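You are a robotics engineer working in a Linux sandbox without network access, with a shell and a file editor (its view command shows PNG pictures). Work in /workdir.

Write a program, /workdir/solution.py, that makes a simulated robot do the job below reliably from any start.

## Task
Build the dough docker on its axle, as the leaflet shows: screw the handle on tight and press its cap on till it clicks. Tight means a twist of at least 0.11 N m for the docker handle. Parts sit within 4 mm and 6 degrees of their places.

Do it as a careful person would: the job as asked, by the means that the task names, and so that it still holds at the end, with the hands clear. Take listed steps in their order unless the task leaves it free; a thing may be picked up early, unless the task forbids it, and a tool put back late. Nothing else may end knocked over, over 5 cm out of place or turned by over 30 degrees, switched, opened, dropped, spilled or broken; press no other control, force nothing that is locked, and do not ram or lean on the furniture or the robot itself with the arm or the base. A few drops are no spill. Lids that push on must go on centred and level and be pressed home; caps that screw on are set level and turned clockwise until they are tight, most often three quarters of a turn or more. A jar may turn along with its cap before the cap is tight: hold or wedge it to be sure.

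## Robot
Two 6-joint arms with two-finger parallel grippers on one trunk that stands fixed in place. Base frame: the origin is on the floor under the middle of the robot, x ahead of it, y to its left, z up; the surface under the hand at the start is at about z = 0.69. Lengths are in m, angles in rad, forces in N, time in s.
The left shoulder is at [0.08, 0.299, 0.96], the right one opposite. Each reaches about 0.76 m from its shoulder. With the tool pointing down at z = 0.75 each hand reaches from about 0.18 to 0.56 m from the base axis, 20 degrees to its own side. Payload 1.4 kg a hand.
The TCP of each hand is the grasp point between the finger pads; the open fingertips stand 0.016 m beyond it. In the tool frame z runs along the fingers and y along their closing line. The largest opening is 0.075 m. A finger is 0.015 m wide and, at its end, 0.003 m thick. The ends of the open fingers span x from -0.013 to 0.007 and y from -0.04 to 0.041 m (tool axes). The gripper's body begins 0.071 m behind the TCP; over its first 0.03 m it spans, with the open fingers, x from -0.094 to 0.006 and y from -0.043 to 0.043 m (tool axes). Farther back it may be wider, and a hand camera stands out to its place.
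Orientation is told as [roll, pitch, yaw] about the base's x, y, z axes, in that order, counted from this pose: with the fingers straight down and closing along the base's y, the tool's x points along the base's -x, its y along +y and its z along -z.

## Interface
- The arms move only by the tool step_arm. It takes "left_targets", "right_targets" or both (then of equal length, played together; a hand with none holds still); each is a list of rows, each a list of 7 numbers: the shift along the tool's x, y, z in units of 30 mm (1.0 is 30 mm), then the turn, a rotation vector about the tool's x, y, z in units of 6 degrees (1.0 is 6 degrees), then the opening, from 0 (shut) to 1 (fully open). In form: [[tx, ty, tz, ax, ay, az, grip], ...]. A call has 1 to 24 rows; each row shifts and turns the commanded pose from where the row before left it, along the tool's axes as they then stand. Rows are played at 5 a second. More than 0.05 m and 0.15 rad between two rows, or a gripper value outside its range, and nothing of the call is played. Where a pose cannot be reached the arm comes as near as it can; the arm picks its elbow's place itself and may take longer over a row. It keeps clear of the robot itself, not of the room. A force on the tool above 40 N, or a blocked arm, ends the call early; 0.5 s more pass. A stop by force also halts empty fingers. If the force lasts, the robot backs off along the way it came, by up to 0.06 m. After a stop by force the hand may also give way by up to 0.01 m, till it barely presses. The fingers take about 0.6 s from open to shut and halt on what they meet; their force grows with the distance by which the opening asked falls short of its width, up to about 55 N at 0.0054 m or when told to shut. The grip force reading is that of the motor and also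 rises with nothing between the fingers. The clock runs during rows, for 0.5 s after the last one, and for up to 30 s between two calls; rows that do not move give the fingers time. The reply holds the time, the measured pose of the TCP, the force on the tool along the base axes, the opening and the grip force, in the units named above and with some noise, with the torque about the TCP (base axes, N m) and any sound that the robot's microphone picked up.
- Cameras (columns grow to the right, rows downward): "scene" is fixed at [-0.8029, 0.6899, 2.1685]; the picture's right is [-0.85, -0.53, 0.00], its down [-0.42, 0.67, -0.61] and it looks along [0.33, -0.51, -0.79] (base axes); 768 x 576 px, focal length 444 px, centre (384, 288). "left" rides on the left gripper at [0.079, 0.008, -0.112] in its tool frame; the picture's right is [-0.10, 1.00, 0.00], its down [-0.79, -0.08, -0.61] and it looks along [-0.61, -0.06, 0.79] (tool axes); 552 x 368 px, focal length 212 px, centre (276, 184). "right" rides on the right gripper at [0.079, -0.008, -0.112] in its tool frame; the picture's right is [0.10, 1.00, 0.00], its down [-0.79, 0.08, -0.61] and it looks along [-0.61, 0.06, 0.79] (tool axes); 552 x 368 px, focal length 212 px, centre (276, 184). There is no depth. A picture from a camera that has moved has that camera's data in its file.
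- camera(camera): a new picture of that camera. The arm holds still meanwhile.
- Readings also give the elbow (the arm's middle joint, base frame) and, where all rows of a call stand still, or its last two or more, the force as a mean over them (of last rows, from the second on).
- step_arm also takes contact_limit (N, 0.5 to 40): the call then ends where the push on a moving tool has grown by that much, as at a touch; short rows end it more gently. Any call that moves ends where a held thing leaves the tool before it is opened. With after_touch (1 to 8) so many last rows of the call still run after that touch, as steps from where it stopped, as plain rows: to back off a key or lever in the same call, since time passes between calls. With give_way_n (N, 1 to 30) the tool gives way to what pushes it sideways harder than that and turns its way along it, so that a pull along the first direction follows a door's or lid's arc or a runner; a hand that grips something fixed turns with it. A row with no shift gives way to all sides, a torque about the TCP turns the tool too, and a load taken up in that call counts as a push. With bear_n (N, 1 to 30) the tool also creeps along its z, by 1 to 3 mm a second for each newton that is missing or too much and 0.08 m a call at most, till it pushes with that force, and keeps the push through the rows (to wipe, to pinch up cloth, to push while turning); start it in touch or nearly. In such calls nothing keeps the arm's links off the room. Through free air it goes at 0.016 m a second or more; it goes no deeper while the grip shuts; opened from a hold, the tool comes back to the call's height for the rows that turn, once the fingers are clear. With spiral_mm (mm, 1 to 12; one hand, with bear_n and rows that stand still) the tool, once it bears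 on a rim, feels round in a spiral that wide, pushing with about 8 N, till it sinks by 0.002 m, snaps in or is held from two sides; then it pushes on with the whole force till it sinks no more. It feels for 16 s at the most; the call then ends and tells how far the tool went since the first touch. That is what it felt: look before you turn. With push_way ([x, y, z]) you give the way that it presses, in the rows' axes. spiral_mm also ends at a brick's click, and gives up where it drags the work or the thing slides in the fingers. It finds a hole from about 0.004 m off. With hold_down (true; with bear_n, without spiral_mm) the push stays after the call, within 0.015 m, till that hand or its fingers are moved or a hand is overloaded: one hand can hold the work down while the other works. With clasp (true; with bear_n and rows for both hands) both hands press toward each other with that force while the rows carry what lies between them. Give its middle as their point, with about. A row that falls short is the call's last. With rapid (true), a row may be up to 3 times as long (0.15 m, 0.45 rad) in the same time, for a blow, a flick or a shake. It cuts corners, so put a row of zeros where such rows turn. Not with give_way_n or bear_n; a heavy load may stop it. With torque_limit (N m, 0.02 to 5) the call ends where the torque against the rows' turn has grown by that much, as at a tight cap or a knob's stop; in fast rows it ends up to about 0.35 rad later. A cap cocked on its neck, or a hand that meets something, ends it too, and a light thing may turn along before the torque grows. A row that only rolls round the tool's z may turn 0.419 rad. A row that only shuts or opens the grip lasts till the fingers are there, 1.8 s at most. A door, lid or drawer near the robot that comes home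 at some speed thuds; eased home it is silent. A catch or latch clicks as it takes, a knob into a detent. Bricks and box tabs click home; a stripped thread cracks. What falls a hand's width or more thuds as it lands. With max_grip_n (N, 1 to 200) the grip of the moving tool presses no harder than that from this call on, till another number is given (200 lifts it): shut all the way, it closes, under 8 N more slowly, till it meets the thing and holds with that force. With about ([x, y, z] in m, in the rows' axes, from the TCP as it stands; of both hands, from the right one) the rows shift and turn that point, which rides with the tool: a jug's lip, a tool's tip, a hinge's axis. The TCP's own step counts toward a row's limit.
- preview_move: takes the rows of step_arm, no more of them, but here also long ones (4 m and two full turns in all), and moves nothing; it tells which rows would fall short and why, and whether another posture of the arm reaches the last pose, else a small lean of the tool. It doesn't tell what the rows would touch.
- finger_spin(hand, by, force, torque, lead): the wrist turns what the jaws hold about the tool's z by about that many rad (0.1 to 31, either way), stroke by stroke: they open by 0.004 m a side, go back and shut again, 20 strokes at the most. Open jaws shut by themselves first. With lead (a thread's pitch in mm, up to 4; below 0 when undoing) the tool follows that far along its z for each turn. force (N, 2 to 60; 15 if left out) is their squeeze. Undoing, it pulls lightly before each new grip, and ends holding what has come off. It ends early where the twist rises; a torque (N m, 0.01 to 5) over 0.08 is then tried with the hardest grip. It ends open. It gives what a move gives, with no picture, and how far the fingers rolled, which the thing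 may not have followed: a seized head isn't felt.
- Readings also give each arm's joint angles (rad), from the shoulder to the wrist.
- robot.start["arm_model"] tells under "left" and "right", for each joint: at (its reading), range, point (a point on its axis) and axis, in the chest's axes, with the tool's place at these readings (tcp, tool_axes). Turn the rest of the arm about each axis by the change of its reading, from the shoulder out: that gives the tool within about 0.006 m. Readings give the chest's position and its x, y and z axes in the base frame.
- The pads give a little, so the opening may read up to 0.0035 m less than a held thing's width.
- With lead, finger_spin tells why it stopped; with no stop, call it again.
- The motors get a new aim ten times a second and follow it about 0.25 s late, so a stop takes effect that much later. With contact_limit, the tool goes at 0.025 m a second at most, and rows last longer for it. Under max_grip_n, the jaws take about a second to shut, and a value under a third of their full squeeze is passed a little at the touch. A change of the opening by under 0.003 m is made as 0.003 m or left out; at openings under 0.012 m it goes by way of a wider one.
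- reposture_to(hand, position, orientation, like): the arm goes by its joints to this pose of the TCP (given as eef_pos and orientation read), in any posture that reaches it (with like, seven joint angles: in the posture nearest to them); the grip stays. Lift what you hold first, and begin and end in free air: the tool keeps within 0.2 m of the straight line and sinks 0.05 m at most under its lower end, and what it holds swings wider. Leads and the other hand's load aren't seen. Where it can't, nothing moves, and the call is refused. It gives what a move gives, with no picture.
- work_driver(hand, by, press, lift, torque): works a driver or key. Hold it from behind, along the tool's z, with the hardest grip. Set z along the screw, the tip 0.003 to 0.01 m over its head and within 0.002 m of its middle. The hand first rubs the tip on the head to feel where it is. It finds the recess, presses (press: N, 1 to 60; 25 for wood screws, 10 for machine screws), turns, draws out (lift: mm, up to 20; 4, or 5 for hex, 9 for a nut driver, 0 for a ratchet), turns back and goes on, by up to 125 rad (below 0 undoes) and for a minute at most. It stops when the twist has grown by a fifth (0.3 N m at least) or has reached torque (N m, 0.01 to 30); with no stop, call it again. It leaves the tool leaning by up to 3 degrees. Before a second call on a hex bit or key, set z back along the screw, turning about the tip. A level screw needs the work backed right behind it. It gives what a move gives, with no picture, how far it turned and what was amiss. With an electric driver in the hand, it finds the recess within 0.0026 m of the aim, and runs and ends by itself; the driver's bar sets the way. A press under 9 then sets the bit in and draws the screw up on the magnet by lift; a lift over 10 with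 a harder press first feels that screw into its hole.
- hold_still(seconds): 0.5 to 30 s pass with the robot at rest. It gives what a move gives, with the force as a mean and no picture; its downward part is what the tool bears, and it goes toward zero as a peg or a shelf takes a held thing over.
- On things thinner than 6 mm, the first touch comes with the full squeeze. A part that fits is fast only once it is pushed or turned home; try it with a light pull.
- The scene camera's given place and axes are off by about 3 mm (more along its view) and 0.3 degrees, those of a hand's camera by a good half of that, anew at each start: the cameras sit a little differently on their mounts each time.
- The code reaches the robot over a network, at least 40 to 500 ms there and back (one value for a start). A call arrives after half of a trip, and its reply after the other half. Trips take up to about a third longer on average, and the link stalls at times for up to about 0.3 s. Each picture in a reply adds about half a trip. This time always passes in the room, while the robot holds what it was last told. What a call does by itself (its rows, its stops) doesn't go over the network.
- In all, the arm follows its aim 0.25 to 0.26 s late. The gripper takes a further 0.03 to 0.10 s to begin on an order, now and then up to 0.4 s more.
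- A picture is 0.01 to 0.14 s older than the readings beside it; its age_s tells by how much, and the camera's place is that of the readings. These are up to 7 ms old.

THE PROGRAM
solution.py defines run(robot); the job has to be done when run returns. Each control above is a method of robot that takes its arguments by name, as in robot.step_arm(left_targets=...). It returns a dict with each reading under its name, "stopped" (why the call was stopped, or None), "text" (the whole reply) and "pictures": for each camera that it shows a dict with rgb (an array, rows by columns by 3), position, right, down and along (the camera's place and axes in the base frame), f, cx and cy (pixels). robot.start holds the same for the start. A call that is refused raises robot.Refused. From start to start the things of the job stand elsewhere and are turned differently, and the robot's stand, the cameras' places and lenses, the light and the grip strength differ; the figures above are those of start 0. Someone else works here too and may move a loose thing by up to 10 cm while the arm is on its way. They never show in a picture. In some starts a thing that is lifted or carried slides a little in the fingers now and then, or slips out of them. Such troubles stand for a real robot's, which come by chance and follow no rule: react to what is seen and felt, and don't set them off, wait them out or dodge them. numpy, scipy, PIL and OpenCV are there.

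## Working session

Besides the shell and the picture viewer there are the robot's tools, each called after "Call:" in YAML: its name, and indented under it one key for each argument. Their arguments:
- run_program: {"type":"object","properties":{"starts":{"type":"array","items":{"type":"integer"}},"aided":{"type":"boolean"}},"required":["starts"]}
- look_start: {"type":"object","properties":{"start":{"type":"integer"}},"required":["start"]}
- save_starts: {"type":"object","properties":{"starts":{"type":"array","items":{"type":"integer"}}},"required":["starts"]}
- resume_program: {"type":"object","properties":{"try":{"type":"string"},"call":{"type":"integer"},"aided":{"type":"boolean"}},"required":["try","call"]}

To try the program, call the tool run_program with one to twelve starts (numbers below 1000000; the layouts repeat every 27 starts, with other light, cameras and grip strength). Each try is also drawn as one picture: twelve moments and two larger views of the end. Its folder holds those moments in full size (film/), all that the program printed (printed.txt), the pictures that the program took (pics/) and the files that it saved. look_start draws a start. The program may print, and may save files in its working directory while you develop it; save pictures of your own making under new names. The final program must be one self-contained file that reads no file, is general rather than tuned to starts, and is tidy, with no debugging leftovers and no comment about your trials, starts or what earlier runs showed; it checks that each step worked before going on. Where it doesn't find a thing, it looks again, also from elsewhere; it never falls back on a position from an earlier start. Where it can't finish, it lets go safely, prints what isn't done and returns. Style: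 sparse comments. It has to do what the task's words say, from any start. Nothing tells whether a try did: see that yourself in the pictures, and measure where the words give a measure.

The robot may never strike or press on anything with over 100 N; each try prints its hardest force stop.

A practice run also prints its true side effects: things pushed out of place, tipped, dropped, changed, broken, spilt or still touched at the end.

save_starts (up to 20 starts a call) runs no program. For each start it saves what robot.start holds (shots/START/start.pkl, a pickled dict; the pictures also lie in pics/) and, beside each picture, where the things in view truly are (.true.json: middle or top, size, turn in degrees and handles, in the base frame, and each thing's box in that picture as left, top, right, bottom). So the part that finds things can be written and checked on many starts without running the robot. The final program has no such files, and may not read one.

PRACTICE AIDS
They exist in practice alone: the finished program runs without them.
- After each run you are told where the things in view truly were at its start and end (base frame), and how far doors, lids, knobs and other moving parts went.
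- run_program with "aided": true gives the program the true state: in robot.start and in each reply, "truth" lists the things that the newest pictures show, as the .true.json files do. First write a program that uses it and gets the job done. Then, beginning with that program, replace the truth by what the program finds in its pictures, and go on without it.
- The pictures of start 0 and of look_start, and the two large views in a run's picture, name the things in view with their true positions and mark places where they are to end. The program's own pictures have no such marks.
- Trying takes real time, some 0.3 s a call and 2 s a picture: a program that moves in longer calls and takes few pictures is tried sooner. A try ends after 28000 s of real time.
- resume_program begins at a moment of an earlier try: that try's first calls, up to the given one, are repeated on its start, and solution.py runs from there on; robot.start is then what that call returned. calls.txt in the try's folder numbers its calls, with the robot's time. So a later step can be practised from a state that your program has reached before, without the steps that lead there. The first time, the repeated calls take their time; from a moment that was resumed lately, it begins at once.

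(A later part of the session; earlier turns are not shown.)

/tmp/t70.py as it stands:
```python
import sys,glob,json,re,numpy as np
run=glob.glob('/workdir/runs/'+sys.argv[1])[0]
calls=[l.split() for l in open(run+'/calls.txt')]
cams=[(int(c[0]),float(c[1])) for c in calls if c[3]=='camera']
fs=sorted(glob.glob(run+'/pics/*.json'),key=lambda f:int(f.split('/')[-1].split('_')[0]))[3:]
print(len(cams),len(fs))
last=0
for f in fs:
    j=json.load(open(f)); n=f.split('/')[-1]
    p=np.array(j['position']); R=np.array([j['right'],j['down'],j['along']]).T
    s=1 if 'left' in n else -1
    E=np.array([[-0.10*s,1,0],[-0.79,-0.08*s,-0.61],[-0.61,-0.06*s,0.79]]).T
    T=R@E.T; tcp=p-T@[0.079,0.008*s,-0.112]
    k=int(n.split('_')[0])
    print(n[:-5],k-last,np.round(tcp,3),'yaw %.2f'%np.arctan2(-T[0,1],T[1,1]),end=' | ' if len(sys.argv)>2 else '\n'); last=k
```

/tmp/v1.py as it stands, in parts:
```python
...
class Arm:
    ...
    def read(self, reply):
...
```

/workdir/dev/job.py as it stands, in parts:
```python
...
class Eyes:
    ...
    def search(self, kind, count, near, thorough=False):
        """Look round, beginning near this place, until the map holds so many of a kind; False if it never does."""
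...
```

```bash
cd /workdir; for d in runs/047_start{2012,256,268,270} runs/040_start1011; do echo == $d; grep -h "\] hover (\|\] stacked\|seated\|pushed" $d/notes.txt | awk '{ if ($2=="hover") printf "%s%s%s ", $1,$3,$4; else printf "<%s %s>\n", $2, $3 }' | awk 'NF>3' | cut -c1-400; done; grep -h "solid tip" runs/040_start1011/notes.txt | cut -c1-60 | head -40 | tr '\n' ';'
```

```text
== runs/047_start2012
[67](0,0.011) [78](0,0) <stacked flange>
[440](0,0) [454](0.0025,0) [466](-0.0025,0) <stacked wheel>
[812](0,0.0075) [821](0,0) <seated [0.4549>
[931](0,0.0045) [942](0,0) <pushed 1>
== runs/047_start256
[64](0,0.011) [77](0,0) <stacked flange>
[534](0,0) [542](0.0025,0) <stacked spacer>
[761](0,0.0075) [771](0,0) <seated [0.507>
[893](0,0.0045) [901](0,0) <pushed 0>
== runs/047_start268
[70](0,0.011) [78](0,0) <stacked flange>
[686](0,0.0075) [695](0,0) <seated [0.403>
[804](0,0.0045) [816](0,0) <pushed 1>
== runs/047_start270
[60](0,0.011) [68](0,0) <stacked flange>
[493](0,0) [501](0.0025,0) <stacked spacer>
[679](0,0.0075) [687](0,0) <seated [0.4076>
[795](0,0.0045) [805](0,0) <pushed 1>
== runs/040_start1011
[105](0,0.011) [115](0,0) <stacked flange>
[180](0,0) [188](0.0025,0) [197](-0.0025,0) [209](0,0.002) [219](0,-0.002) [228](0.005,0) [236](-0.005,0) <stacked spacer>
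[294](0,0) [303](0.0025,0) [311](-0.0025,0) [320](0,0.002) [328](0,-0.002) [337](0.005,0) [348](-0.005,0) <stacked spacer>
[418](0,0) [427](0.0025,0) [435](-0.0025,0) [442](0,0.002) [450](0,-0.002) [458](0.005,0) [467](-0.005,0) <stacked spacer>
[526](0,0) [534](0.0025,0) [542](-0.0025,0) [551](0,0.002) [560](0,-0.002) [572](0.005,0) [580](-0.005,0) <stacked spacer>
[766](0,0) [776](0.0025,0) [783](-0.0025,0) [790](0,0.002) [799](0,-0.002) [807](0.005,0) [815](-0.005,0) <stacked spacer>
[972](0,0.0075) [979](0,0) <seated [0.3618>
[1085](0,0.0045) [1097](0,0) <pushed 1>
[44]    solid tip 0.3568 [-0.6  1.4];[46]    solid tip 0.3833 [-0.4 -0.6];[101]    solid tip 0.256 [-0.2  0.4];[111]    solid tip 0.3033 [ 0.3 -0.7];[178]    solid tip 0.2469 [-0.2  0.2];[185]    solid tip 0.2566 [-0.2  0.5];[194]    solid tip 0.2565 [-0.2  0.6];[202]    solid tip 0.2714 [-0.8  0.6];[214]    solid tip 0.2487 [-0.8  0.4];[224]    solid tip 0.2543 [-0.1  0.4];[233]    solid tip 0.2514 [-0.1  0. ];[290]    solid tip 0.2063 [ 0.1 -0.4];[299]    solid tip 0.2179 [-0.4  0.1];[308]    solid tip 0.2134 [ 0.  -0.4];[316]    solid tip 0.2071 [-0.6  0.1];[325]    solid tip 0.2068 [ 0.1 -0.2];[333]    solid tip 0.2056 [ 0.  -0.2];[342]    solid tip 0.2088 [ 0.1 -0.4];[412]    solid tip 0.2078 [0.4 0. ];[423]    solid tip 0.2082 [ 0.1 -0.5];[432]    solid tip 0.2083 [0.2 0.1];[440]    solid tip 0.2167 [-0.3  0.4];[447]    solid tip 0.2106 [-0.7  0.6];[455]    solid tip 0.2112 [0.  0.3];[463]    solid tip 0.2165 [-0.1  0.3];[522]    solid tip 0.224 [0.3 0.5];[531]    solid tip 0.2225 [ 0.1 -0.2];[540]    solid tip 0.2057 [-0.1 -0.1];[547]    solid tip 0.2075 [-0.2  0.1];[557]    solid tip 0.2056 [ 0.1 -0.1];[566]    solid tip 0.2175 [0.1 0. ];[577]    solid tip 0.2152 [0.2 0.2];[639]    solid tip 0.237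 [0.5 0.1];[764]    solid tip 0.2466 [ 0.1 -0.5];[772]    solid tip 0.228 [-0.3  0. ];[781]    solid tip 0.2287 [0.  0.2];[788]    solid tip 0.235 [-0.2 -0.2];[796]    solid tip 0.2371 [-0.8  0. ];[804]    solid tip 0.2434 [0.1 0.2];[812]    solid tip 0.2311 [0.3 0. ];
```

```bash
cd /workdir; awk -F'[][]' '$2>=150 && $2<=245' runs/040_start1011/notes.txt | grep -v "look left\|solid block\|middle" | cut -c1-230
```

```text
[151]    held 0.5755 [-0.77    0.1432  0.    ] 0.0 0.2712 w 0.0328 TRUE wheel d=[ 3.9 -0.2  0.5] yaw -159.0 tilt 0
[153]    held 0.6575 [-0.0097 -0.4634  0.    ] 0.0 0.2519 w 0.0328 TRUE wheel d=[1.7 0.7 1.3] yaw 150.0 tilt 1
[155]    held 0.661 [-0.0212  0.1268  0.    ] 0.0 0.2669 w 0.0328 TRUE wheel d=[1.4 1.3 0.9] yaw 150.0 tilt 1
[155] hover (0, 0) [0.3613 0.1904 0.919 ] TRUE flange d=[ 2.3  0.4 31. ] yaw -109.0 tilt 0
[160] mate (0.7 -0.3 5.3) 10.6/4,0/0.6/[-0.8] 5.1/3,0/0.9/[-0.8] 1.2/4,0/0.3/[-0.6] 0.8/8,0/1.0/[-0.2] -2.4/1,0/0.3/[-0.3]
[161] lower 0.857 [-0.0608  0.4815  2.002 ] [ 0.6 -0.2  0.6]
[164] stacked wheel 0.4504 [-0.4518 -0.46  ] TRUE wheel d=[2.3 0.4 0. ] yaw 150.0 tilt 0
[164] plan spacer [0.3979 0.0676 0.706 ] 0.022 ('left', -0.6026, 0.38)
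[167]    target 0.4538 (np.True_, array([-0.0178,  0.0755]))
[171] land slant 0.58 drift 0.01 (-0.0 -12.7 22.2) (-0.2 -0.6 10.6) 9.0/2,0/1.0/[-5.9] 7.2/17,0/5.1/[-1.2]
[171] landed [-1.1315 -0.0902  1.0118] tip 0.2 [-0.3  0.5  5.1] TRUE ring d=[ 0.9 -0.4 -0. ] yaw -27.0 tilt 0
[172]    target 0.5894 (np.True_, array([0.4396, 0.0568]))
[172] touch 0.2459
[172] seen [-1.1663 -0.4385  0.7722] 0.1539
[173] shut 0.0242 [-0.8877  0.5677  0.6946] [-1.7  1.8  6.8]
[175]    held 0.6217 [-7.4198  1.2546  0.    ] 0.0 0.2618 w 0.0242 TRUE ring d=[-4.5  4.2 -0.4] yaw -28.0 tilt 1
[175]    solid handle 0.4408 [-1.3  0. ]
[178]    held 0.7773 [ 0.0089 -0.7024  0.    ] 0.0 0.2618 w 0.0242 TRUE ring d=[-2.4  6.5 -1. ] yaw -39.0 tilt 0
[178]    solid tip 0.2469 [-0.2  0.2]
[180]    held 0.811 [ 0.2575  0.5146 -0.    ] 0.0 0.2618 w 0.0242 TRUE ring d=[-2.6  6.2 -0.1] yaw -39.0 tilt 0
[180] hover (0, 0) [0.3614 0.1905 0.919 ] TRUE wheel d=[ 2.4  0.5 22. ] yaw 150.0 tilt 0
[182] mate (0.2 0.5 6.9) 10.6/0,0/-0.5/[-0.7] 9.9/18,0/3.9/[-0.2]
[185]    held 0.7661 [-0.2325 -0.0506 -0.    ] 0.0 0.2618 w 0.0242 TRUE ring d=[-2.9  6.7  0.2] yaw -39.0 tilt 1
[185]    solid tip 0.2566 [-0.2  0.5]
[187]    held 0.7442 [-0.0695 -0.1376 -0.    ] 0.0 0.2618 w 0.0242 TRUE ring d=[-3.   6.5  0.5] yaw -39.0 tilt 0
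[188] hover (0.0025, 0) [0.3614 0.1904 0.919 ] TRUE wheel d=[ 2.4  0.4 22. ] yaw 150.0 tilt 0
[191] mate (1.2 1.2 7.6) (0.1 0.9 7.4) 11.9/2,0/0.1/[-0.7] 9.8/12,0/4.7/[-0.1] 9.5/18,0/7.4/[0.7]
[194]    held 0.7673 [ 0.0533  0.1166 -0.    ] 0.0 0.2618 w 0.0242 TRUE ring d=[-2.   6.2 -0.5] yaw -39.0 tilt 1
[194]    solid tip 0.2565 [-0.2  0.6]
[196]    held 0.8288 [ 0.1576 -0.0915 -0.    ] 0.0 0.2618 w 0.0242 TRUE ring d=[-2.   6.8 -0.6] yaw -39.0 tilt 0
[197] hover (-0.0025, 0) [0.3613 0.1904 0.919 ] TRUE wheel d=[ 2.3  0.4 22. ] yaw 150.0 tilt 0
[199] mate (-0.4 1.0 7.3) (-0.4 0.8 6.8) 10.3/0,0/1.3/[-1.3] 9.9/18,0/5.8/[0.4]
[202]    held 0.7852 [-0.1978 -0.1997  0.    ] 0.0 0.2618 w 0.0242 TRUE ring d=[-2.9  6.  -0.6] yaw -39.0 tilt 1
[202]    solid tip 0.2714 [-0.8  0.6]
[204]    held 0.7716 [0.1761 0.6057 0.    ] 0.0 0.2618 w 0.0242 TRUE ring d=[-2.3  6.7 -0.1] yaw -39.0 tilt 0
[209] hover (0, 0.002) [0.3613 0.1903 0.919 ] TRUE wheel d=[ 2.3  0.3 22. ] yaw 150.0 tilt 0
[211] mate (-0.4 1.8 7.0) (-0.4 1.7 6.9) (-0.3 1.6 6.7) (-0.3 1.1 6.1) (-0.3 1.1 6.1) (-0.3 1.0 5.9) 10.0/1,0/1.3/[-0.6] 9.7/18,0/4.8/[0.2]
[214]    held 0.7769 [-0.1992 -0.4475 -0.    ] 0.0 0.2618 w 0.0242 TRUE ring d=[-3.   5.9 -0.1] yaw -39.0 tilt 1
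[214]    solid tip 0.2487 [-0.8  0.4]
[216]    held 0.7994 [ 0.2266  0.3906 -0.    ] 0.0 0.2618 w 0.0242 TRUE ring d=[-2.4  6.6  0.1] yaw -39.0 tilt 0
[219] hover (0, -0.002) [0.3612 0.1903 0.919 ] TRUE wheel d=[ 2.2  0.3 22. ] yaw 150.0 tilt 0
[221] mate (2.4 1.7 7.2) (1.1 1.4 6.9) (0.7 1.2 6.8) (0.8 -0.4 5.1) 10.1/2,0/1.0/[-0.5] 9.9/19,0/4.7/[0.3]
[224]    held 0.7697 [-0.2437 -0.4423 -0.    ] 0.0 0.2618 w 0.0242 TRUE ring d=[-2.6  6.8 -0.3] yaw -39.0 tilt 1
[224]    solid tip 0.2543 [-0.1  0.4]
[226]    held 0.7527 [ 0.0394  0.1876 -0.    ] 0.0 0.2618 w 0.0242 TRUE ring d=[-2.9  6.6 -0.3] yaw -39.0 tilt 0
[228] hover (0.005, 0) [0.3612 0.1903 0.919 ] TRUE wheel d=[ 2.2  0.3 22. ] yaw 150.0 tilt 0
[230] mate (0.6 2.0 7.7) (0.6 1.8 7.5) (0.6 0.7 6.4) 9.9/0,0/0.7/[-0.7] 9.5/16,0/5.7/[0.5]
[233]    held 0.7818 [-0.0541 -0.1417 -0.    ] 0.0 0.2618 w 0.0242 TRUE ring d=[-3.4  6.3 -0.6] yaw -39.0 tilt 1
[233]    solid tip 0.2514 [-0.1  0. ]
[235]    held 0.8458 [ 0.209   0.0102 -0.    ] 0.0 0.2618 w 0.0242 TRUE ring d=[-3.1  6.2 -0.6] yaw -39.0 tilt 0
[236] hover (-0.005, 0) [0.3612 0.1903 0.919 ] TRUE wheel d=[ 2.2  0.3 22. ] yaw 150.0 tilt 0
[239] mate (-1.2 1.1 7.6) (-0.2 0.2 6.5) 11.1/0,0/1.8/[-0.5] 4.2/0,0/-0.1/[-1.0] -0.1/0,0/-0.4/[-0.7]
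[240] lower 0.857 [ 0.5543 -0.0878  1.8978] [-0.1 -0.1  1.3]
[243] stacked spacer 1.0 TRUE ring d=[ 2.2  0.3 -0.5] yaw -42.0 tilt 0
[243] plan wheel [0.3539 0.4288 0.7065] 0.022 ('left', 0.3381, 0.38)
[245]    target 0.4383 (np.True_, array([0.1396, 0.9972]))
```

```bash
cd /workdir; sed -n 1,172p dev/vis.py
```

```text
# Outer radius, bore radius and thickness of the flat parts.
SHAPES = {'wheel': (0.0171, 0.0054, 0.009), 'spacer': (0.0129, 0.0053, 0.008),
          'flange': (0.02, 0.0054, 0.009), 'cap': (0.0127, 0.0, 0.012)}
PIN_RADIUS, PIN_PITCH, BLUE = 0.028, np.pi / 6, -0.24


def reach_of(kind):
    return PIN_RADIUS if kind == 'wheel' else SHAPES[kind][0]


def warmth(rgb):
    return np.log((rgb[..., 0] + 8) / (rgb[..., 2] + 8))


def soft(inside, blur):
    """Share of each pixel that lies where the field is positive."""
    gy, gx = np.gradient(inside)
    return 0.5 + 0.5 * np.tanh(0.85 * inside / (np.hypot(gx, gy) + 1e-9) / blur)


def circle(radius, heights, count=16):
    return np.array([radius * heading(a) + z * UP for a in np.arange(count) * 2 * np.pi / count for z in heights])


def draw_part(kind, eye, rays, spin, blur):
    """Cover of a flat part's faces in a patch of pixels, seen from eye in the part's axes."""
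    radius, bore, height = SHAPES[kind]
    slope = (rays[..., 0] + 1j * rays[..., 1]) / np.minimum(rays[..., 2], -0.05)
    mid = eye[0] + 1j * eye[1] - eye[2] * slope
    high, low = mid + slope * height / 2, mid - slope * height / 2
    t = np.clip((high * np.conj(high - low)).real / (np.abs(high - low) ** 2 + 1e-12), 0, 1)
    top = soft(radius - np.abs(high), blur)
    side = np.maximum(soft(radius - np.abs(high + t * (low - high)), blur) - top, 0)
    faces = []
    if kind == 'wheel':
        back = np.exp(-1j * (np.round((np.angle(mid) - spin) / PIN_PITCH) * PIN_PITCH + spin))
        at, way = mid * back, slope * back
        off = np.abs(at.imag) / np.sqrt(1 + way.imag ** 2)
        out = PIN_RADIUS - at.real + way.real * way.imag * at.imag / (1 + way.imag ** 2)
        inside = np.minimum(0.001 + 0.12 * out - off, out) / np.abs(np.gradient(mid, axis=1))
        pins = (0.5 + 0.5 * np.tanh(0.85 * inside / blur)) * (1 - top) * (1 - side * soft(radius - np.abs(mid), blur))
        side = side * (1 - pins)
        faces.append(pins)
    if bore:
        hole = soft(bore - np.abs(high), blur)
        through = np.minimum(hole, soft(bore - np.abs(low), blur))
        top = top - hole
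        faces += [through, hole - through]
    return [top, side] + faces


def smooth(image, weight, sigma):
    """Local mean of the image over the weighted pixels."""
    total = np.dstack([image * weight[..., None], weight]).astype(np.float32)
    total = cv2.GaussianBlur(total, (0, 0), sigma) + 0.003 * np.float32(cv2.mean(total)[:total.shape[2]])
    return total[..., :-1] / (total[..., -1:] + 1e-9)


class Patch:
    """The unmasked pixels round some points, to be explained as coloured layers before a smooth background."""

    def __init__(self, picture, points):
        self.picture, size = picture, np.array(picture.free.shape[::-1])
        uv = picture.pixels(points)
        low = np.clip(np.floor(uv.min(0) - 3), 0, size - 3).astype(int)
        high = np.clip(np.ceil(uv.max(0) + 4), low + 3, size).astype(int)
        self.box = np.s_[low[1]:high[1], low[0]:high[0]]
        self.uv = np.dstack(np.mgrid[self.box][::-1])
        hull = np.zeros(self.uv.shape[:2], np.uint8)
        cv2.fillConvexPoly(hull, cv2.convexHull(np.round(np.clip(uv - low, -999, 999)).astype(np.int32)), 1)
        self.use = (cv2.dilate(hull, np.ones((5, 5), np.uint8)) > 0) & picture.free[self.box]
        self.size, self.image, self.rays = self.use.sum(), picture.rgb[self.box], picture.rays(self.uv)
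        self.sigma = 1.5 + 0.015 * np.sqrt(self.size)

    def draw(self, kind, p, up, spin, blur):
        return draw_part(kind, (self.picture.p - p) @ up, self.rays @ up, spin, blur)

    def explain(self, layers):
        self.ground = np.maximum(1 - sum(layers), 0)
        rest = self.image.copy()
        for cover in (layers[0], self.ground):
            rest -= cover[..., None] * smooth(self.image, np.square(cover * cover) * self.use, self.sigma)
        A, rest = np.stack([cover[self.use] for cover in layers], 1), rest[self.use]
        self.rest = rest - A @ np.linalg.solve(A.T @ A + 1e-2 * np.eye(A.shape[1]), A.T @ rest)
        return self.rest.ravel()

    def misfit(self):
        """The share of the patch's detail that the layers leave unexplained."""
        rest = np.zeros_like(self.image)
        rest[self.use] = self.rest
        left, detail = [(image - smooth(image, self.use, self.sigma))[self.use].std() for image in (rest, self.image)]
        return left / (detail + 1e-6)

    def colours(self, cover):
        return self.image[self.use & (cover >= 0.8 * cover[self.use].max())]

    def seek(self, layers, reach):
        """How well, and at which shift in pixels, the layers' edges agree best with the picture's."""
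        rows, columns = self.box
        edges = np.pad(self.picture.edges, ((reach, reach), (reach, reach), (0, 0)))
        window = edges[rows.start:rows.stop + 2 * reach, columns.start:columns.stop + 2 * reach]
        score = 0.0
        for cover in (sum(layers), layers[0]):
            cover = cover.astype(np.float32)
            pattern = cover - cv2.GaussianBlur(cover, (0, 0), 2.5)
            for channel in cv2.split(window):
                score = score + cv2.matchTemplate(channel, pattern, cv2.TM_CCORR) ** 2 / (np.square(pattern).sum() + 1)
        _, best, _, place = cv2.minMaxLoc(score)
        return best, np.array(place) - reach


def descend(residual, v, rounds=10):
    """Robust Gauss-Newton on parameters that are scaled to about a pixel each."""
    def cost(r):
        return np.sqrt(1 + (r / 10) ** 2).sum()

    v = np.array(v, float)
    r = residual(v)
    for _ in range(rounds):
        J = np.stack([(residual(v + 0.02 * e) - r) / 0.02 for e in np.eye(len(v))], 1)
        weighted = J.T / np.sqrt(1 + (r / 10) ** 2)
        step = -np.linalg.solve(weighted @ J + 1e-3 * np.eye(len(v)), weighted @ r)
        step *= min(1, 2 / (np.abs(step).max() + 1e-9))
        for stride in (2.0, 0.9, 0.3):
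            tried = residual(v + stride * step)
            if cost(tried) < cost(r):
                v, r = v + stride * step, tried
                break
        else:
            break
        if np.abs(step).max() < 0.03:
            break
    residual(v)
    return v


class Find:
    """A thing fitted to a picture near p: in its own plane, or also in distance and in tilt about a given axis."""

    def __init__(self, picture, kind, p, up=np.eye(3), reach=0.004, spin=None, depth=False, hinge=None):
        self.kind, self.p, self.up, self.spin, self.misfit = kind, p, up, spin or 0.0, 9.0
        bounds = circle(reach_of(kind) + 0.005, (-0.007, 0.007)) @ up.T
        patch = Patch(picture, p + bounds)
        if patch.size < 50:
            return
        distance = norm(p - picture.p)
        pixel = max(distance / picture.f, 0.0007)
        spins = [self.spin] if spin is not None or kind != 'wheel' else np.arange(6) * PIN_PITCH / 6
        tries = [(*patch.seek(patch.draw(kind, p, up, s, 0.9), int(reach / pixel) + 2), s) for s in spins]
        _, shift, spin = max(tries, key=lambda result: result[0])
        ray = picture.rays(picture.pixels(p) + shift)
        p = picture.p + ray * (distance / norm(ray) if depth else (p - picture.p) @ up[:, 2] / (ray @ up[:, 2]))
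        patch = Patch(picture, p + bounds)
        if patch.size < 50:
            return
        ways = np.array([up[:, 0], up[:, 1], 3 * (p - picture.p) / distance]) * pixel

        def residual(v):
            shape = np.r_[v[2:], 0, 0]
            self.p, self.spin = p + shape[:3] @ ways, spin + 0.05 * v[1]
            self.up = up if hinge is None else rot(0.04 * shape[3] * hinge) @ up
            self.layers = patch.draw(kind, self.p, self.up, self.spin, 0.9 * np.exp(0.3 * v[0]))
            return np.r_[patch.explain(self.layers), 10 * v[0], 3 * shape[3]]

        descend(residual, np.zeros(4 + depth + (hinge is not None)))
        self.misfit, self.uv = patch.misfit(), picture.pixels(self.p)
        self.colour, self.side = [np.median(patch.colours(cover), 0) for cover in self.layers[:2]]
        ground = patch.colours(patch.ground)
        self.ground = np.median(ground[warmth(ground) >= np.median(warmth(ground))], 0)
```

```bash
cd /workdir; cat > /tmp/t86.py <<'EOF'
import glob,re,numpy as np,collections
S=collections.defaultdict(list)
for d in sorted(glob.glob('runs/03[3-9]_*')+glob.glob('runs/04[0-7]_*')):
    try: L=open(d+'/notes.txt').read().splitlines()
    except: continue
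    prev=''
    for l in L:
        a=re.search(r'\[(\d+)\] +held ([\d.]+) \[(.*?)\].* w ([\d.]+) TRUE (\w+) d=\[(.*?)\] yaw \S+ tilt (\S+)',l)
        if a:
            v=np.array(a[3].split(),float); w=float(a[4]); k=a[5]
            if k in('ring','wheel','flange','cap'):
                S[k].append((v[0],float(a[2])))
                if abs(v[0])>3.5 and float(a[2])<0.93: print(d[5:],a[1],k,'misfit',a[2],'d',v[:2].round(1),'w',w,'true d',a[6],'tilt',a[7],'| prev',prev)
        t=re.search(r'TRUE (\w+) d=\[(.*?)\]',l)
        if t and not l.split()[1].startswith('hover'): prev=t[1]+' '+t[2]
for k,v in S.items():
    v=np.array(v); print(k,len(v),np.percentile(v[:,0],[0.5,5,50,95,99.5]).round(1),np.percentile(v[:,1],[5,50,95]))
EOF
python3 /tmp/t86.py | cut -c1-170; python3 /tmp/t70.py 040_start1011 2>/dev/null | sed -n 28,48p
```

```text
033_start7 49 ring misfit 0.5251 d [3.5 0.4] w 0.0245 true d  0.6 -5.7  2.1 tilt 0 | prev ring -1.1 -5.5  0.1
034_start5 233 ring misfit 0.4898 d [ 5.4 -0.5] w 0.0238 true d -0.8  1.3 -0.2 tilt 1 | prev ring -4.4  3.5  0. 
034_start5 271 ring misfit 0.721 d [6.5 1.7] w 0.0239 true d  0.9  8.9 -0.3 tilt 180 | prev ring -7.3  5.7  0.7
034_start7 124 cap misfit 0.573 d [ 3.8 -0.5] w 0.0243 true d -4.  -1.2  0.2 tilt 0 | prev cap -3.9 -3.3  0. 
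035_start11 52 flange misfit 0.6568 d [-4.1 -0. ] w 0.037 true d -6.3  5.4  6.3 tilt 2 | prev flange -0.9  0.1  0.5
035_start11 665 flange misfit 0.831 d [-4.   1.9] w 0.0372 true d 4.8 1.6 3.1 tilt 0 | prev flange  8.8 -1.8  0.3
036_start14 345 ring misfit 0.7216 d [-6.9  0.7] w 0.0239 true d -8.7 10.4  1.4 tilt 1 | prev ring -4.2  4.9  0.5
036_start14 348 ring misfit 0.6752 d [ 8.1 -0.4] w 0.0239 true d -2.7  5.6 -0.7 tilt 0 | prev ring -8.7 10.4  1.4
036_start14 645 ring misfit 0.7597 d [-6.5  0.9] w 0.0239 true d -6.9 11.4  1.1 tilt 0 | prev ring -3.   3.4  0. 
036_start14 649 ring misfit 0.6781 d [ 8.3 -0.6] w 0.0239 true d -2.7  6.2  1.3 tilt 0 | prev ring -6.9 11.4  1.1
036_start66 184 ring misfit 0.7299 d [-6.3  1. ] w 0.0244 true d -4.7 -1.5  0.2 tilt 0 | prev ring  0.2 -6.2 -0. 
036_start66 187 ring misfit 0.6659 d [ 8. -1.] w 0.0244 true d  3.5 -5.1  0.2 tilt 0 | prev ring -4.7 -1.5  0.2
037_start56 250 ring misfit 0.8433 d [ 8.1 -0.4] w 0.024 true d  5.8 -9.1  1.  tilt 0 | prev ring  0.5 -2.6  0. 
037_start56 252 ring misfit 0.6473 d [-8.2  0.7] w 0.024 true d  2.6 -3.2  0.4 tilt 0 | prev ring  5.8 -9.1  1. 
037_start59 233 ring misfit 0.7079 d [ 3.6 -0.6] w 0.0244 true d -37.5 -21.    1.4 tilt 0 | prev ring -37.  -20.5   0. 
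037_start64 500 ring misfit 0.9238 d [-7.8  3.3] w 0.0248 true d -8.  10.3  1.4 tilt 0 | prev ring -3.   4.2 -0. 
037_start64 537 ring misfit 0.7437 d [ 8.5 -0.3] w 0.0248 true d -5.7  4.7  1.5 tilt 1 | prev ring -11.9  11.5   1.7
037_start71 828 ring misfit 0.7261 d [-7.   0.5] w 0.024 true d -9.2  1.4  0.7 tilt 0 | prev ring -1.9  1.2 -0. 
037_start71 831 ring misfit 0.6416 d [ 8.1 -0.1] w 0.024 true d -0.1  2.9  0.2 tilt 1 | prev ring -9.2  1.4  0.7
037_start80 116 flange misfit 0.8635 d [-9.1  1.4] w 0.0366 true d -8.2  7.7  8.1 tilt 1 | prev flange -0.3  2.2  0.5
037_start80 119 flange misfit 0.9213 d [6.6 0.2] w 0.0366 true d 0.3 6.1 8.  tilt 1 | prev flange -8.2  7.7  8.1
037_start80 121 flange misfit 0.8726 d [-5.1  0.5] w 0.0366 true d -2.4 10.   7.3 tilt 1 | prev flange 0.3 6.1 8. 
037_start80 126 flange misfit 0.9129 d [ 5.1 -0.2] w 0.0366 true d 0.3 5.3 6.6 tilt 1 | prev flange -2.4 10.   7.3
037_start80 128 flange misfit 0.8841 d [-5.9 -1.3] w 0.0366 true d -5.1  8.8  7.3 tilt 1 | prev flange 0.3 5.3 6.6
037_start80 133 flange misfit 0.9064 d [5.7 1.3] w 0.0366 true d -0.3  6.   6.7 tilt 2 | prev flange -5.1  8.8  7.3
037_start80 390 ring misfit 0.7509 d [-6.   1.3] w 0.0248 true d -5.  -1.6  0.8 tilt 0 | prev ring 0.5 2.  0.1
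037_start80 393 ring misfit 0.8577 d [4.9 0.6] w 0.0248 true d -1.5  1.   1.4 tilt 1 | prev ring -5.  -1.6  0.8
038_start108 262 wheel misfit 0.8689 d [ 3.5 -0.3] w 0.0316 true d 6.  1.3 0.4 tilt 6 | prev wheel  4.7  1.1 -0.4
038_start114 56 flange misfit 0.8737 d [-8.3  1.2] w 0.0368 true d  4.3 10.8  8.7 tilt 1 | prev flange 5.6 3.7 0.4
038_start117 428 ring misfit 0.7197 d [-4.   0.7] w 0.0238 true d 0.5 7.1 3.8 tilt 1 | prev ring 2.5 2.4 0.4
040_start1004 143 ring misfit 0.7019 d [-6.9  0.9] w 0.0239 true d -13.1   0.    1.1 tilt 0 | prev ring -8.7 -5.5  0.2
040_start1004 259 ring misfit 0.7021 d [-5.7  1. ] w 0.0239 true d -11.1   2.1   0.9 tilt 0 | prev ring -7.2 -3.5  0.2
040_start1004 274 ring misfit 0.7202 d [ 8.4 -0.9] w 0.0239 true d -7.  -3.8  1.  tilt 0 | prev ring -12.    2.4   0.9
040_start1004 495 ring misfit 0.5948 d [3.6 0.3] w 0.0249 true d -5.4 -5.2 -0.  tilt 0 | prev ring -6.8 -4.2  0.3
040_start1004 885 cap misfit 0.775 d [ 5.8 -5.6] w 0.0245 true d -13.8  -2.7   0.9 tilt 0 | prev cap -7.2  1.5  0.7
040_start1011 175 ring misfit 0.6217 d [-7.4  1.3] w 0.0242 true d -4.5  4.2 -0.4 tilt 1 | prev ring  0.9 -0.4 -0. 
040_start1011 287 ring misfit 0.7388 d [-6.7  0.7] w 0.0246 true d -5.9  1.3 -0.2 tilt 0 | prev ring  1.1 -1.4  0. 
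040_start1011 410 ring misfit 0.6265 d [-7.   0.9] w 0.025 true d -5.4  4.6  0.5 tilt 0 | prev ring -0.2 -0.4  0. 
040_start1011 519 ring misfit 0.6794 d [-6.7  0.8] w 0.025 true d -5.1  4.   0.3 tilt 1 | prev ring  0.2 -1.3  0. 
040_start1011 761 ring misfit 0.6335 d [-7.1  0.9] w 0.0238 true d -4.3  5.6  0.4 tilt 0 | prev ring -0.6 -1.1  0. 
040_start1019 490 wheel misfit 0.7789 d [ 5.  -0.2] w 0.0313 true d -4.4 -1.3  0.5 tilt 1 | prev wheel -2.6  1.5  0.5
040_start1025 443 ring misfit 0.9156 d [-8.1  0.8] w 0.0238 true d -9.  -5.6  2.1 tilt 1 | prev ring -2.7  0.1  0.9
040_start1031 232 ring misfit 0.8508 d [-6.   0.3] w 0.024 true d -14.6   2.8   1.3 tilt 0 | prev ring -7.  -0.1  0.1
040_start1031 237 ring misfit 0.7899 d [ 8.4 -0.4] w 0.024 true d -7.5  0.7  0.6 tilt 0 | prev ring -12.6   6.3   1.3
044_start226 360 ring misfit 0.7 d [-6.3 -1. ] w 0.0238 true d -8.9 -4.1  0.7 tilt 1 | prev ring -2.6 -3.1 -0.3
044_start226 447 ring misfit 0.6937 d [-6.9 -0.2] w 0.0238 true d -9.5 -6.3  0.8 tilt 0 | prev ring -3.4 -4.6  0. 
044_start226 545 ring misfit 0.7273 d [-6.1 -0.1] w 0.0238 true d -10.7  -2.9  -0.  tilt 0 | prev ring -5.6 -5.8  0.5
044_start233 173 ring misfit 0.6712 d [-6.7  1. ] w 0.024 true d -9.7  1.2  0.5 tilt 0 | prev ring -2.8 -3.5 -0.1
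044_start233 178 ring misfit 0.6871 d [8.6 0.7] w 0.024 true d -0.5  0.7 -0.8 tilt 0 | prev ring -7.   5.6 -0.9
044_start233 275 ring misfit 0.7093 d [-6.6  0.8] w 0.024 true d -8.8  6.   0.4 tilt 0 | prev ring -3.8 -0.8  0.1
044_start233 278 ring misfit 0.6008 d [7.8 0. ] w 0.024 true d -1.6  0.1  0.1 tilt 0 | prev ring -8.8  6.   0.4
044_start233 557 ring misfit 0.687 d [-7.5  0.4] w 0.0243 true d -8.3  6.3  0.1 tilt 0 | prev ring -3.1  0.9  0.1
044_start233 561 ring misfit 0.6809 d [8.5 0.8] w 0.0243 true d -1.   1.2  0.5 tilt 0 | prev ring -7.3  6.8  0.6
044_start239 124 ring misfit 0.7206 d [-5.5  0.6] w 0.0244 true d -12.9   2.    0.4 tilt 1 | prev ring -6.1 -2.5  0. 
044_start239 144 ring misfit 0.7504 d [ 8.4 -0.1] w 0.0244 true d -3.4 -1.6  1.3 tilt 1 | prev ring -9.9  3.7  0.8
047_start2012 564 ring misfit 0.7086 d [-5.6 -1.7] w 0.0242 true d -11.6   1.1   0.7 tilt 0 | prev ring -3.6 -3.7  0.1
047_start260 150 ring misfit 0.6745 d [-7.1  0.6] w 0.0239 true d -6.8  1.6  0.8 tilt 0 | prev ring -1.1 -0.8 -0.5
047_start260 155 ring misfit 0.6958 d [ 8.2 -0.8] w 0.0239 true d -0.8 -0.2  0.4 tilt 0 | prev ring -4.4  7.1 -0.6
047_start260 253 ring misfit 0.7282 d [-6.   0.5] w 0.0243 true d -6.5  7.1  1.3 tilt 0 | prev ring -1.4  0.8  0.1
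047_start260 256 ring misfit 0.6298 d [8.  0.1] w 0.0243 true d 1.1 1.9 0.1 tilt 0 | prev ring -6.5  7.1  1.3
047_start260 378 ring misfit 0.6637 d [-6.8 -0.7] w 0.0244 true d -8.1 -2.4  1.  tilt 0 | prev ring -1.6 -0.1 -0. 
047_start265 132 ring misfit 0.8298 d [-8.1 -1.1] w 0.0239 true d -12.8  -6.9   0.9 tilt 0 | prev ring -3.  -7.6 -0. 
047_start265 135 ring misfit 0.8616 d [-3.7  0.6] w 0.0237 true d -11.7   1.8   4.6 tilt 0 | prev ring -12.8  -6.9   0.9
047_start265 157 ring misfit 0.8037 d [9.1 1. ] w 0.0237 true d -6.1 -3.5  3.8 tilt 1 | prev ring -12.8   2.    3.4
047_start269 180 ring misfit 0.6737 d [-6.   0.6] w 0.0248 true d  2.6 10.1  1.5 tilt 0 | prev ring  0.2  2.4 -0.2
047_start269 185 ring misfit 0.7223 d [9.1 0.9] w 0.0248 true d 1.1 0.8 0.7 tilt 0 | prev ring -5.3  7.5  1.4
047_start269 312 ring misfit 0.6691 d [-6.6  0.8] w 0.0248 true d -4.8  6.   1.1 tilt 0 | prev ring 0.8 0.2 0.2
047_start269 316 ring misfit 0.7554 d [8.6 0.5] w 0.0248 true d 1.4 2.  1.3 tilt 0 | prev ring -4.7  7.9  0.8
047_start269 798 cap misfit 0.7045 d [4.6 0.1] w 0.0246 true d -0.8 -0.3  0.2 tilt 0 | prev cap -0.2  1.9 -0.2
047_start270 457 ring misfit 0.69 d [-6.4  0.4] w 0.0248 true d -4.8 -3.9  0.6 tilt 0 | prev ring  0.1 -2.3  0. 
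ring 1421 [-7.1 -0.7  0.   1.9  8.4] [0.5768 0.6953 0.8032]
cap 140 [-2.4 -1.   0.   2.6  5. ] [0.491175 0.72085  0.83285 ]
flange 508 [-5.5 -1.  -0.   1.6  4.2] [0.589965 0.7685   0.8761  ]
wheel 1225 [-2.2 -1.4 -0.1  0.6  2.1] [0.5423  0.6685  0.81196]
125_left 7 [ 0.322 -0.024  0.719] yaw -0.89
129_left 4 [ 0.321 -0.022  0.773] yaw -0.89
131_left 2 [0.356 0.196 0.966] yaw -0.77
133_left 2 [0.364 0.203 0.941] yaw -0.77
142_left 9 [0.356 0.196 0.965] yaw -0.77
144_left 2 [0.358 0.195 0.941] yaw -0.78
155_left 11 [0.324 0.227 0.885] yaw -0.77
159_left 4 [0.475 0.341 0.773] yaw 0.11
170_left 11 [0.479 0.339 0.731] yaw 0.10
182_left 12 [0.479 0.339 0.719] yaw 0.10
186_left 4 [0.479 0.341 0.775] yaw 0.10
188_left 2 [0.359 0.193 0.97 ] yaw -0.78
190_left 2 [0.359 0.194 0.943] yaw -0.77
200_left 10 [0.323 0.227 0.891] yaw -0.78
204_left 4 [0.393 0.075 0.772] yaw -0.59
209_left 5 [0.393 0.076 0.717] yaw -0.59
212_left 3 [0.393 0.078 0.772] yaw -0.59
216_left 4 [0.362 0.189 0.967] yaw -0.78
218_left 2 [0.362 0.191 0.94 ] yaw -0.78
223_left 5 [0.359 0.192 0.964] yaw -0.77
225_left 2 [0.364 0.189 0.941] yaw -0.78
```

```bash
cd /workdir/dev; ls -la; wc -l core.py map.py vis.py solid.py room.py job.py; cat mk.sh mkfinal.sh
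```

```text
total 1072
drwxr-xr-x 2 agent agent   4096 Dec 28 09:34 .
drwxr-xr-x 8 agent agent   4096 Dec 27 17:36 ..
-rw-r--r-- 1 agent agent  19137 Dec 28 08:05 core.py
-rw-r--r-- 1 agent agent  15539 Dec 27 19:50 core_v2.py
-rw-r--r-- 1 agent agent  16820 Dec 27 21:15 core_v3.py
-rw-r--r-- 1 agent agent  17409 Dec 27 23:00 core_v5.py
-rw-r--r-- 1 agent agent  17832 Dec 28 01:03 core_v6.py
-rw-r--r-- 1 agent agent  18806 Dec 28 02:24 core_v7.py
-rw-r--r-- 1 agent agent  18911 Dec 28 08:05 core_v9.py
-rw-r--r-- 1 agent agent    906 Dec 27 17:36 crops.py
-rw-r--r-- 1 agent agent    809 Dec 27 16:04 e1.py
-rw-r--r-- 1 agent agent   1300 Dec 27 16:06 e2.py
-rw-r--r-- 1 agent agent   1858 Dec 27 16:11 e3.py
-rw-r--r-- 1 agent agent   1324 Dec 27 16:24 e4.py
-rw-r--r-- 1 agent agent 101943 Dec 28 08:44 final_v10.py
-rw-r--r-- 1 agent agent 101595 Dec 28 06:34 final_v9.py
-rw-r--r-- 1 agent agent   2534 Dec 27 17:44 harness.py
-rw-r--r-- 1 agent agent  52382 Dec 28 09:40 job.py
-rw-r--r-- 1 agent agent  29365 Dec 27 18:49 job_v1.py
-rw-r--r-- 1 agent agent  51769 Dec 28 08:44 job_v10.py
-rw-r--r-- 1 agent agent  32674 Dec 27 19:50 job_v2.py
-rw-r--r-- 1 agent agent  33331 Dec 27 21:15 job_v3.py
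-rw-r--r-- 1 agent agent  38103 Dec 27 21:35 job_v4.py
-rw-r--r-- 1 agent agent  41759 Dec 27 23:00 job_v5.py
-rw-r--r-- 1 agent agent  46030 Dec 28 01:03 job_v6.py
-rw-r--r-- 1 agent agent  46730 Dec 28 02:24 job_v7.py
-rw-r--r-- 1 agent agent  49878 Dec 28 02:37 job_v8.py
-rw-r--r-- 1 agent agent  51407 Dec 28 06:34 job_v9.py
-rw-r--r-- 1 agent agent   3362 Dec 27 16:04 lib0.py
-rw-r--r-- 1 agent agent  10290 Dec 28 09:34 map.py
-rw-r--r-- 1 agent agent   9958 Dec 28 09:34 map_v10.py
-rw-r--r-- 1 agent agent   9841 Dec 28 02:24 map_v7.py
-rwxr-xr-x 1 agent agent    139 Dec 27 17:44 mk.sh
-rwxr-xr-x 1 agent agent    150 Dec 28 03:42 mkfinal.sh
-rw-r--r-- 1 agent agent    738 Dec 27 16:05 mont.py
-rw-r--r-- 1 agent agent    924 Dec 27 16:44 pics.py
-rw-r--r-- 1 agent agent   1550 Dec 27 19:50 rec.py
-rw-r--r-- 1 agent agent   1789 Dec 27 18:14 replay.py
-rw-r--r-- 1 agent agent   7377 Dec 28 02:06 room.py
-rw-r--r-- 1 agent agent   6396 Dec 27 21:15 room_v3.py
-rw-r--r-- 1 agent agent   6844 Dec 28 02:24 solid.py
-rw-r--r-- 1 agent agent   6635 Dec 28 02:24 solid_v7.py
-rwxr-xr-x 1 agent agent    262 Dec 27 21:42 sum.sh
-rw-r--r-- 1 agent agent  12188 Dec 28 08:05 vis.py
-rw-r--r-- 1 agent agent   5042 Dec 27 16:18 vis0.py
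-rw-r--r-- 1 agent agent  10143 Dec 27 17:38 vis1.py
-rw-r--r-- 1 agent agent  12043 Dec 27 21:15 vis_v3.py
-rw-r--r-- 1 agent agent  12183 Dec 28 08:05 vis_v9.py
-rw-r--r-- 1 agent agent   7134 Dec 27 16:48 x1.py
-rw-r--r-- 1 agent agent    753 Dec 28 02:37 x10.py
-rw-r--r-- 1 agent agent    355 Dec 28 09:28 x11.py
-rw-r--r-- 1 agent agent   6525 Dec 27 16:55 x1b.py
-rw-r--r-- 1 agent agent   1242 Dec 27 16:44 x2.py
-rw-r--r-- 1 agent agent   5887 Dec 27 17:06 x3.py
-rw-r--r-- 1 agent agent   2308 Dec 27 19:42 x4.py
-rw-r--r-- 1 agent agent   1376 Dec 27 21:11 x5.py
-rw-r--r-- 1 agent agent   1458 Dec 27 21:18 x6.py
-rw-r--r-- 1 agent agent   1007 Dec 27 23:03 x7.py
-rw-r--r-- 1 agent agent   1302 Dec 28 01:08 x8.py
-rw-r--r-- 1 agent agent   2976 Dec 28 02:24 x9.py
   404 core.py
   231 map.py
   242 vis.py
   118 solid.py
   144 room.py
  1012 job.py
  2151 total
#!/bin/bash
cd /workdir/dev; cat core.py map.py vis.py solid.py room.py rec.py "$@" > ../solution.py; python3 -m py_compile ../solution.py
#!/bin/bash
cd /workdir/dev; cat core.py map.py vis.py solid.py room.py job.py | grep -v '#D$' > ../solution.py; python3 -m py_compile ../solution.py
```

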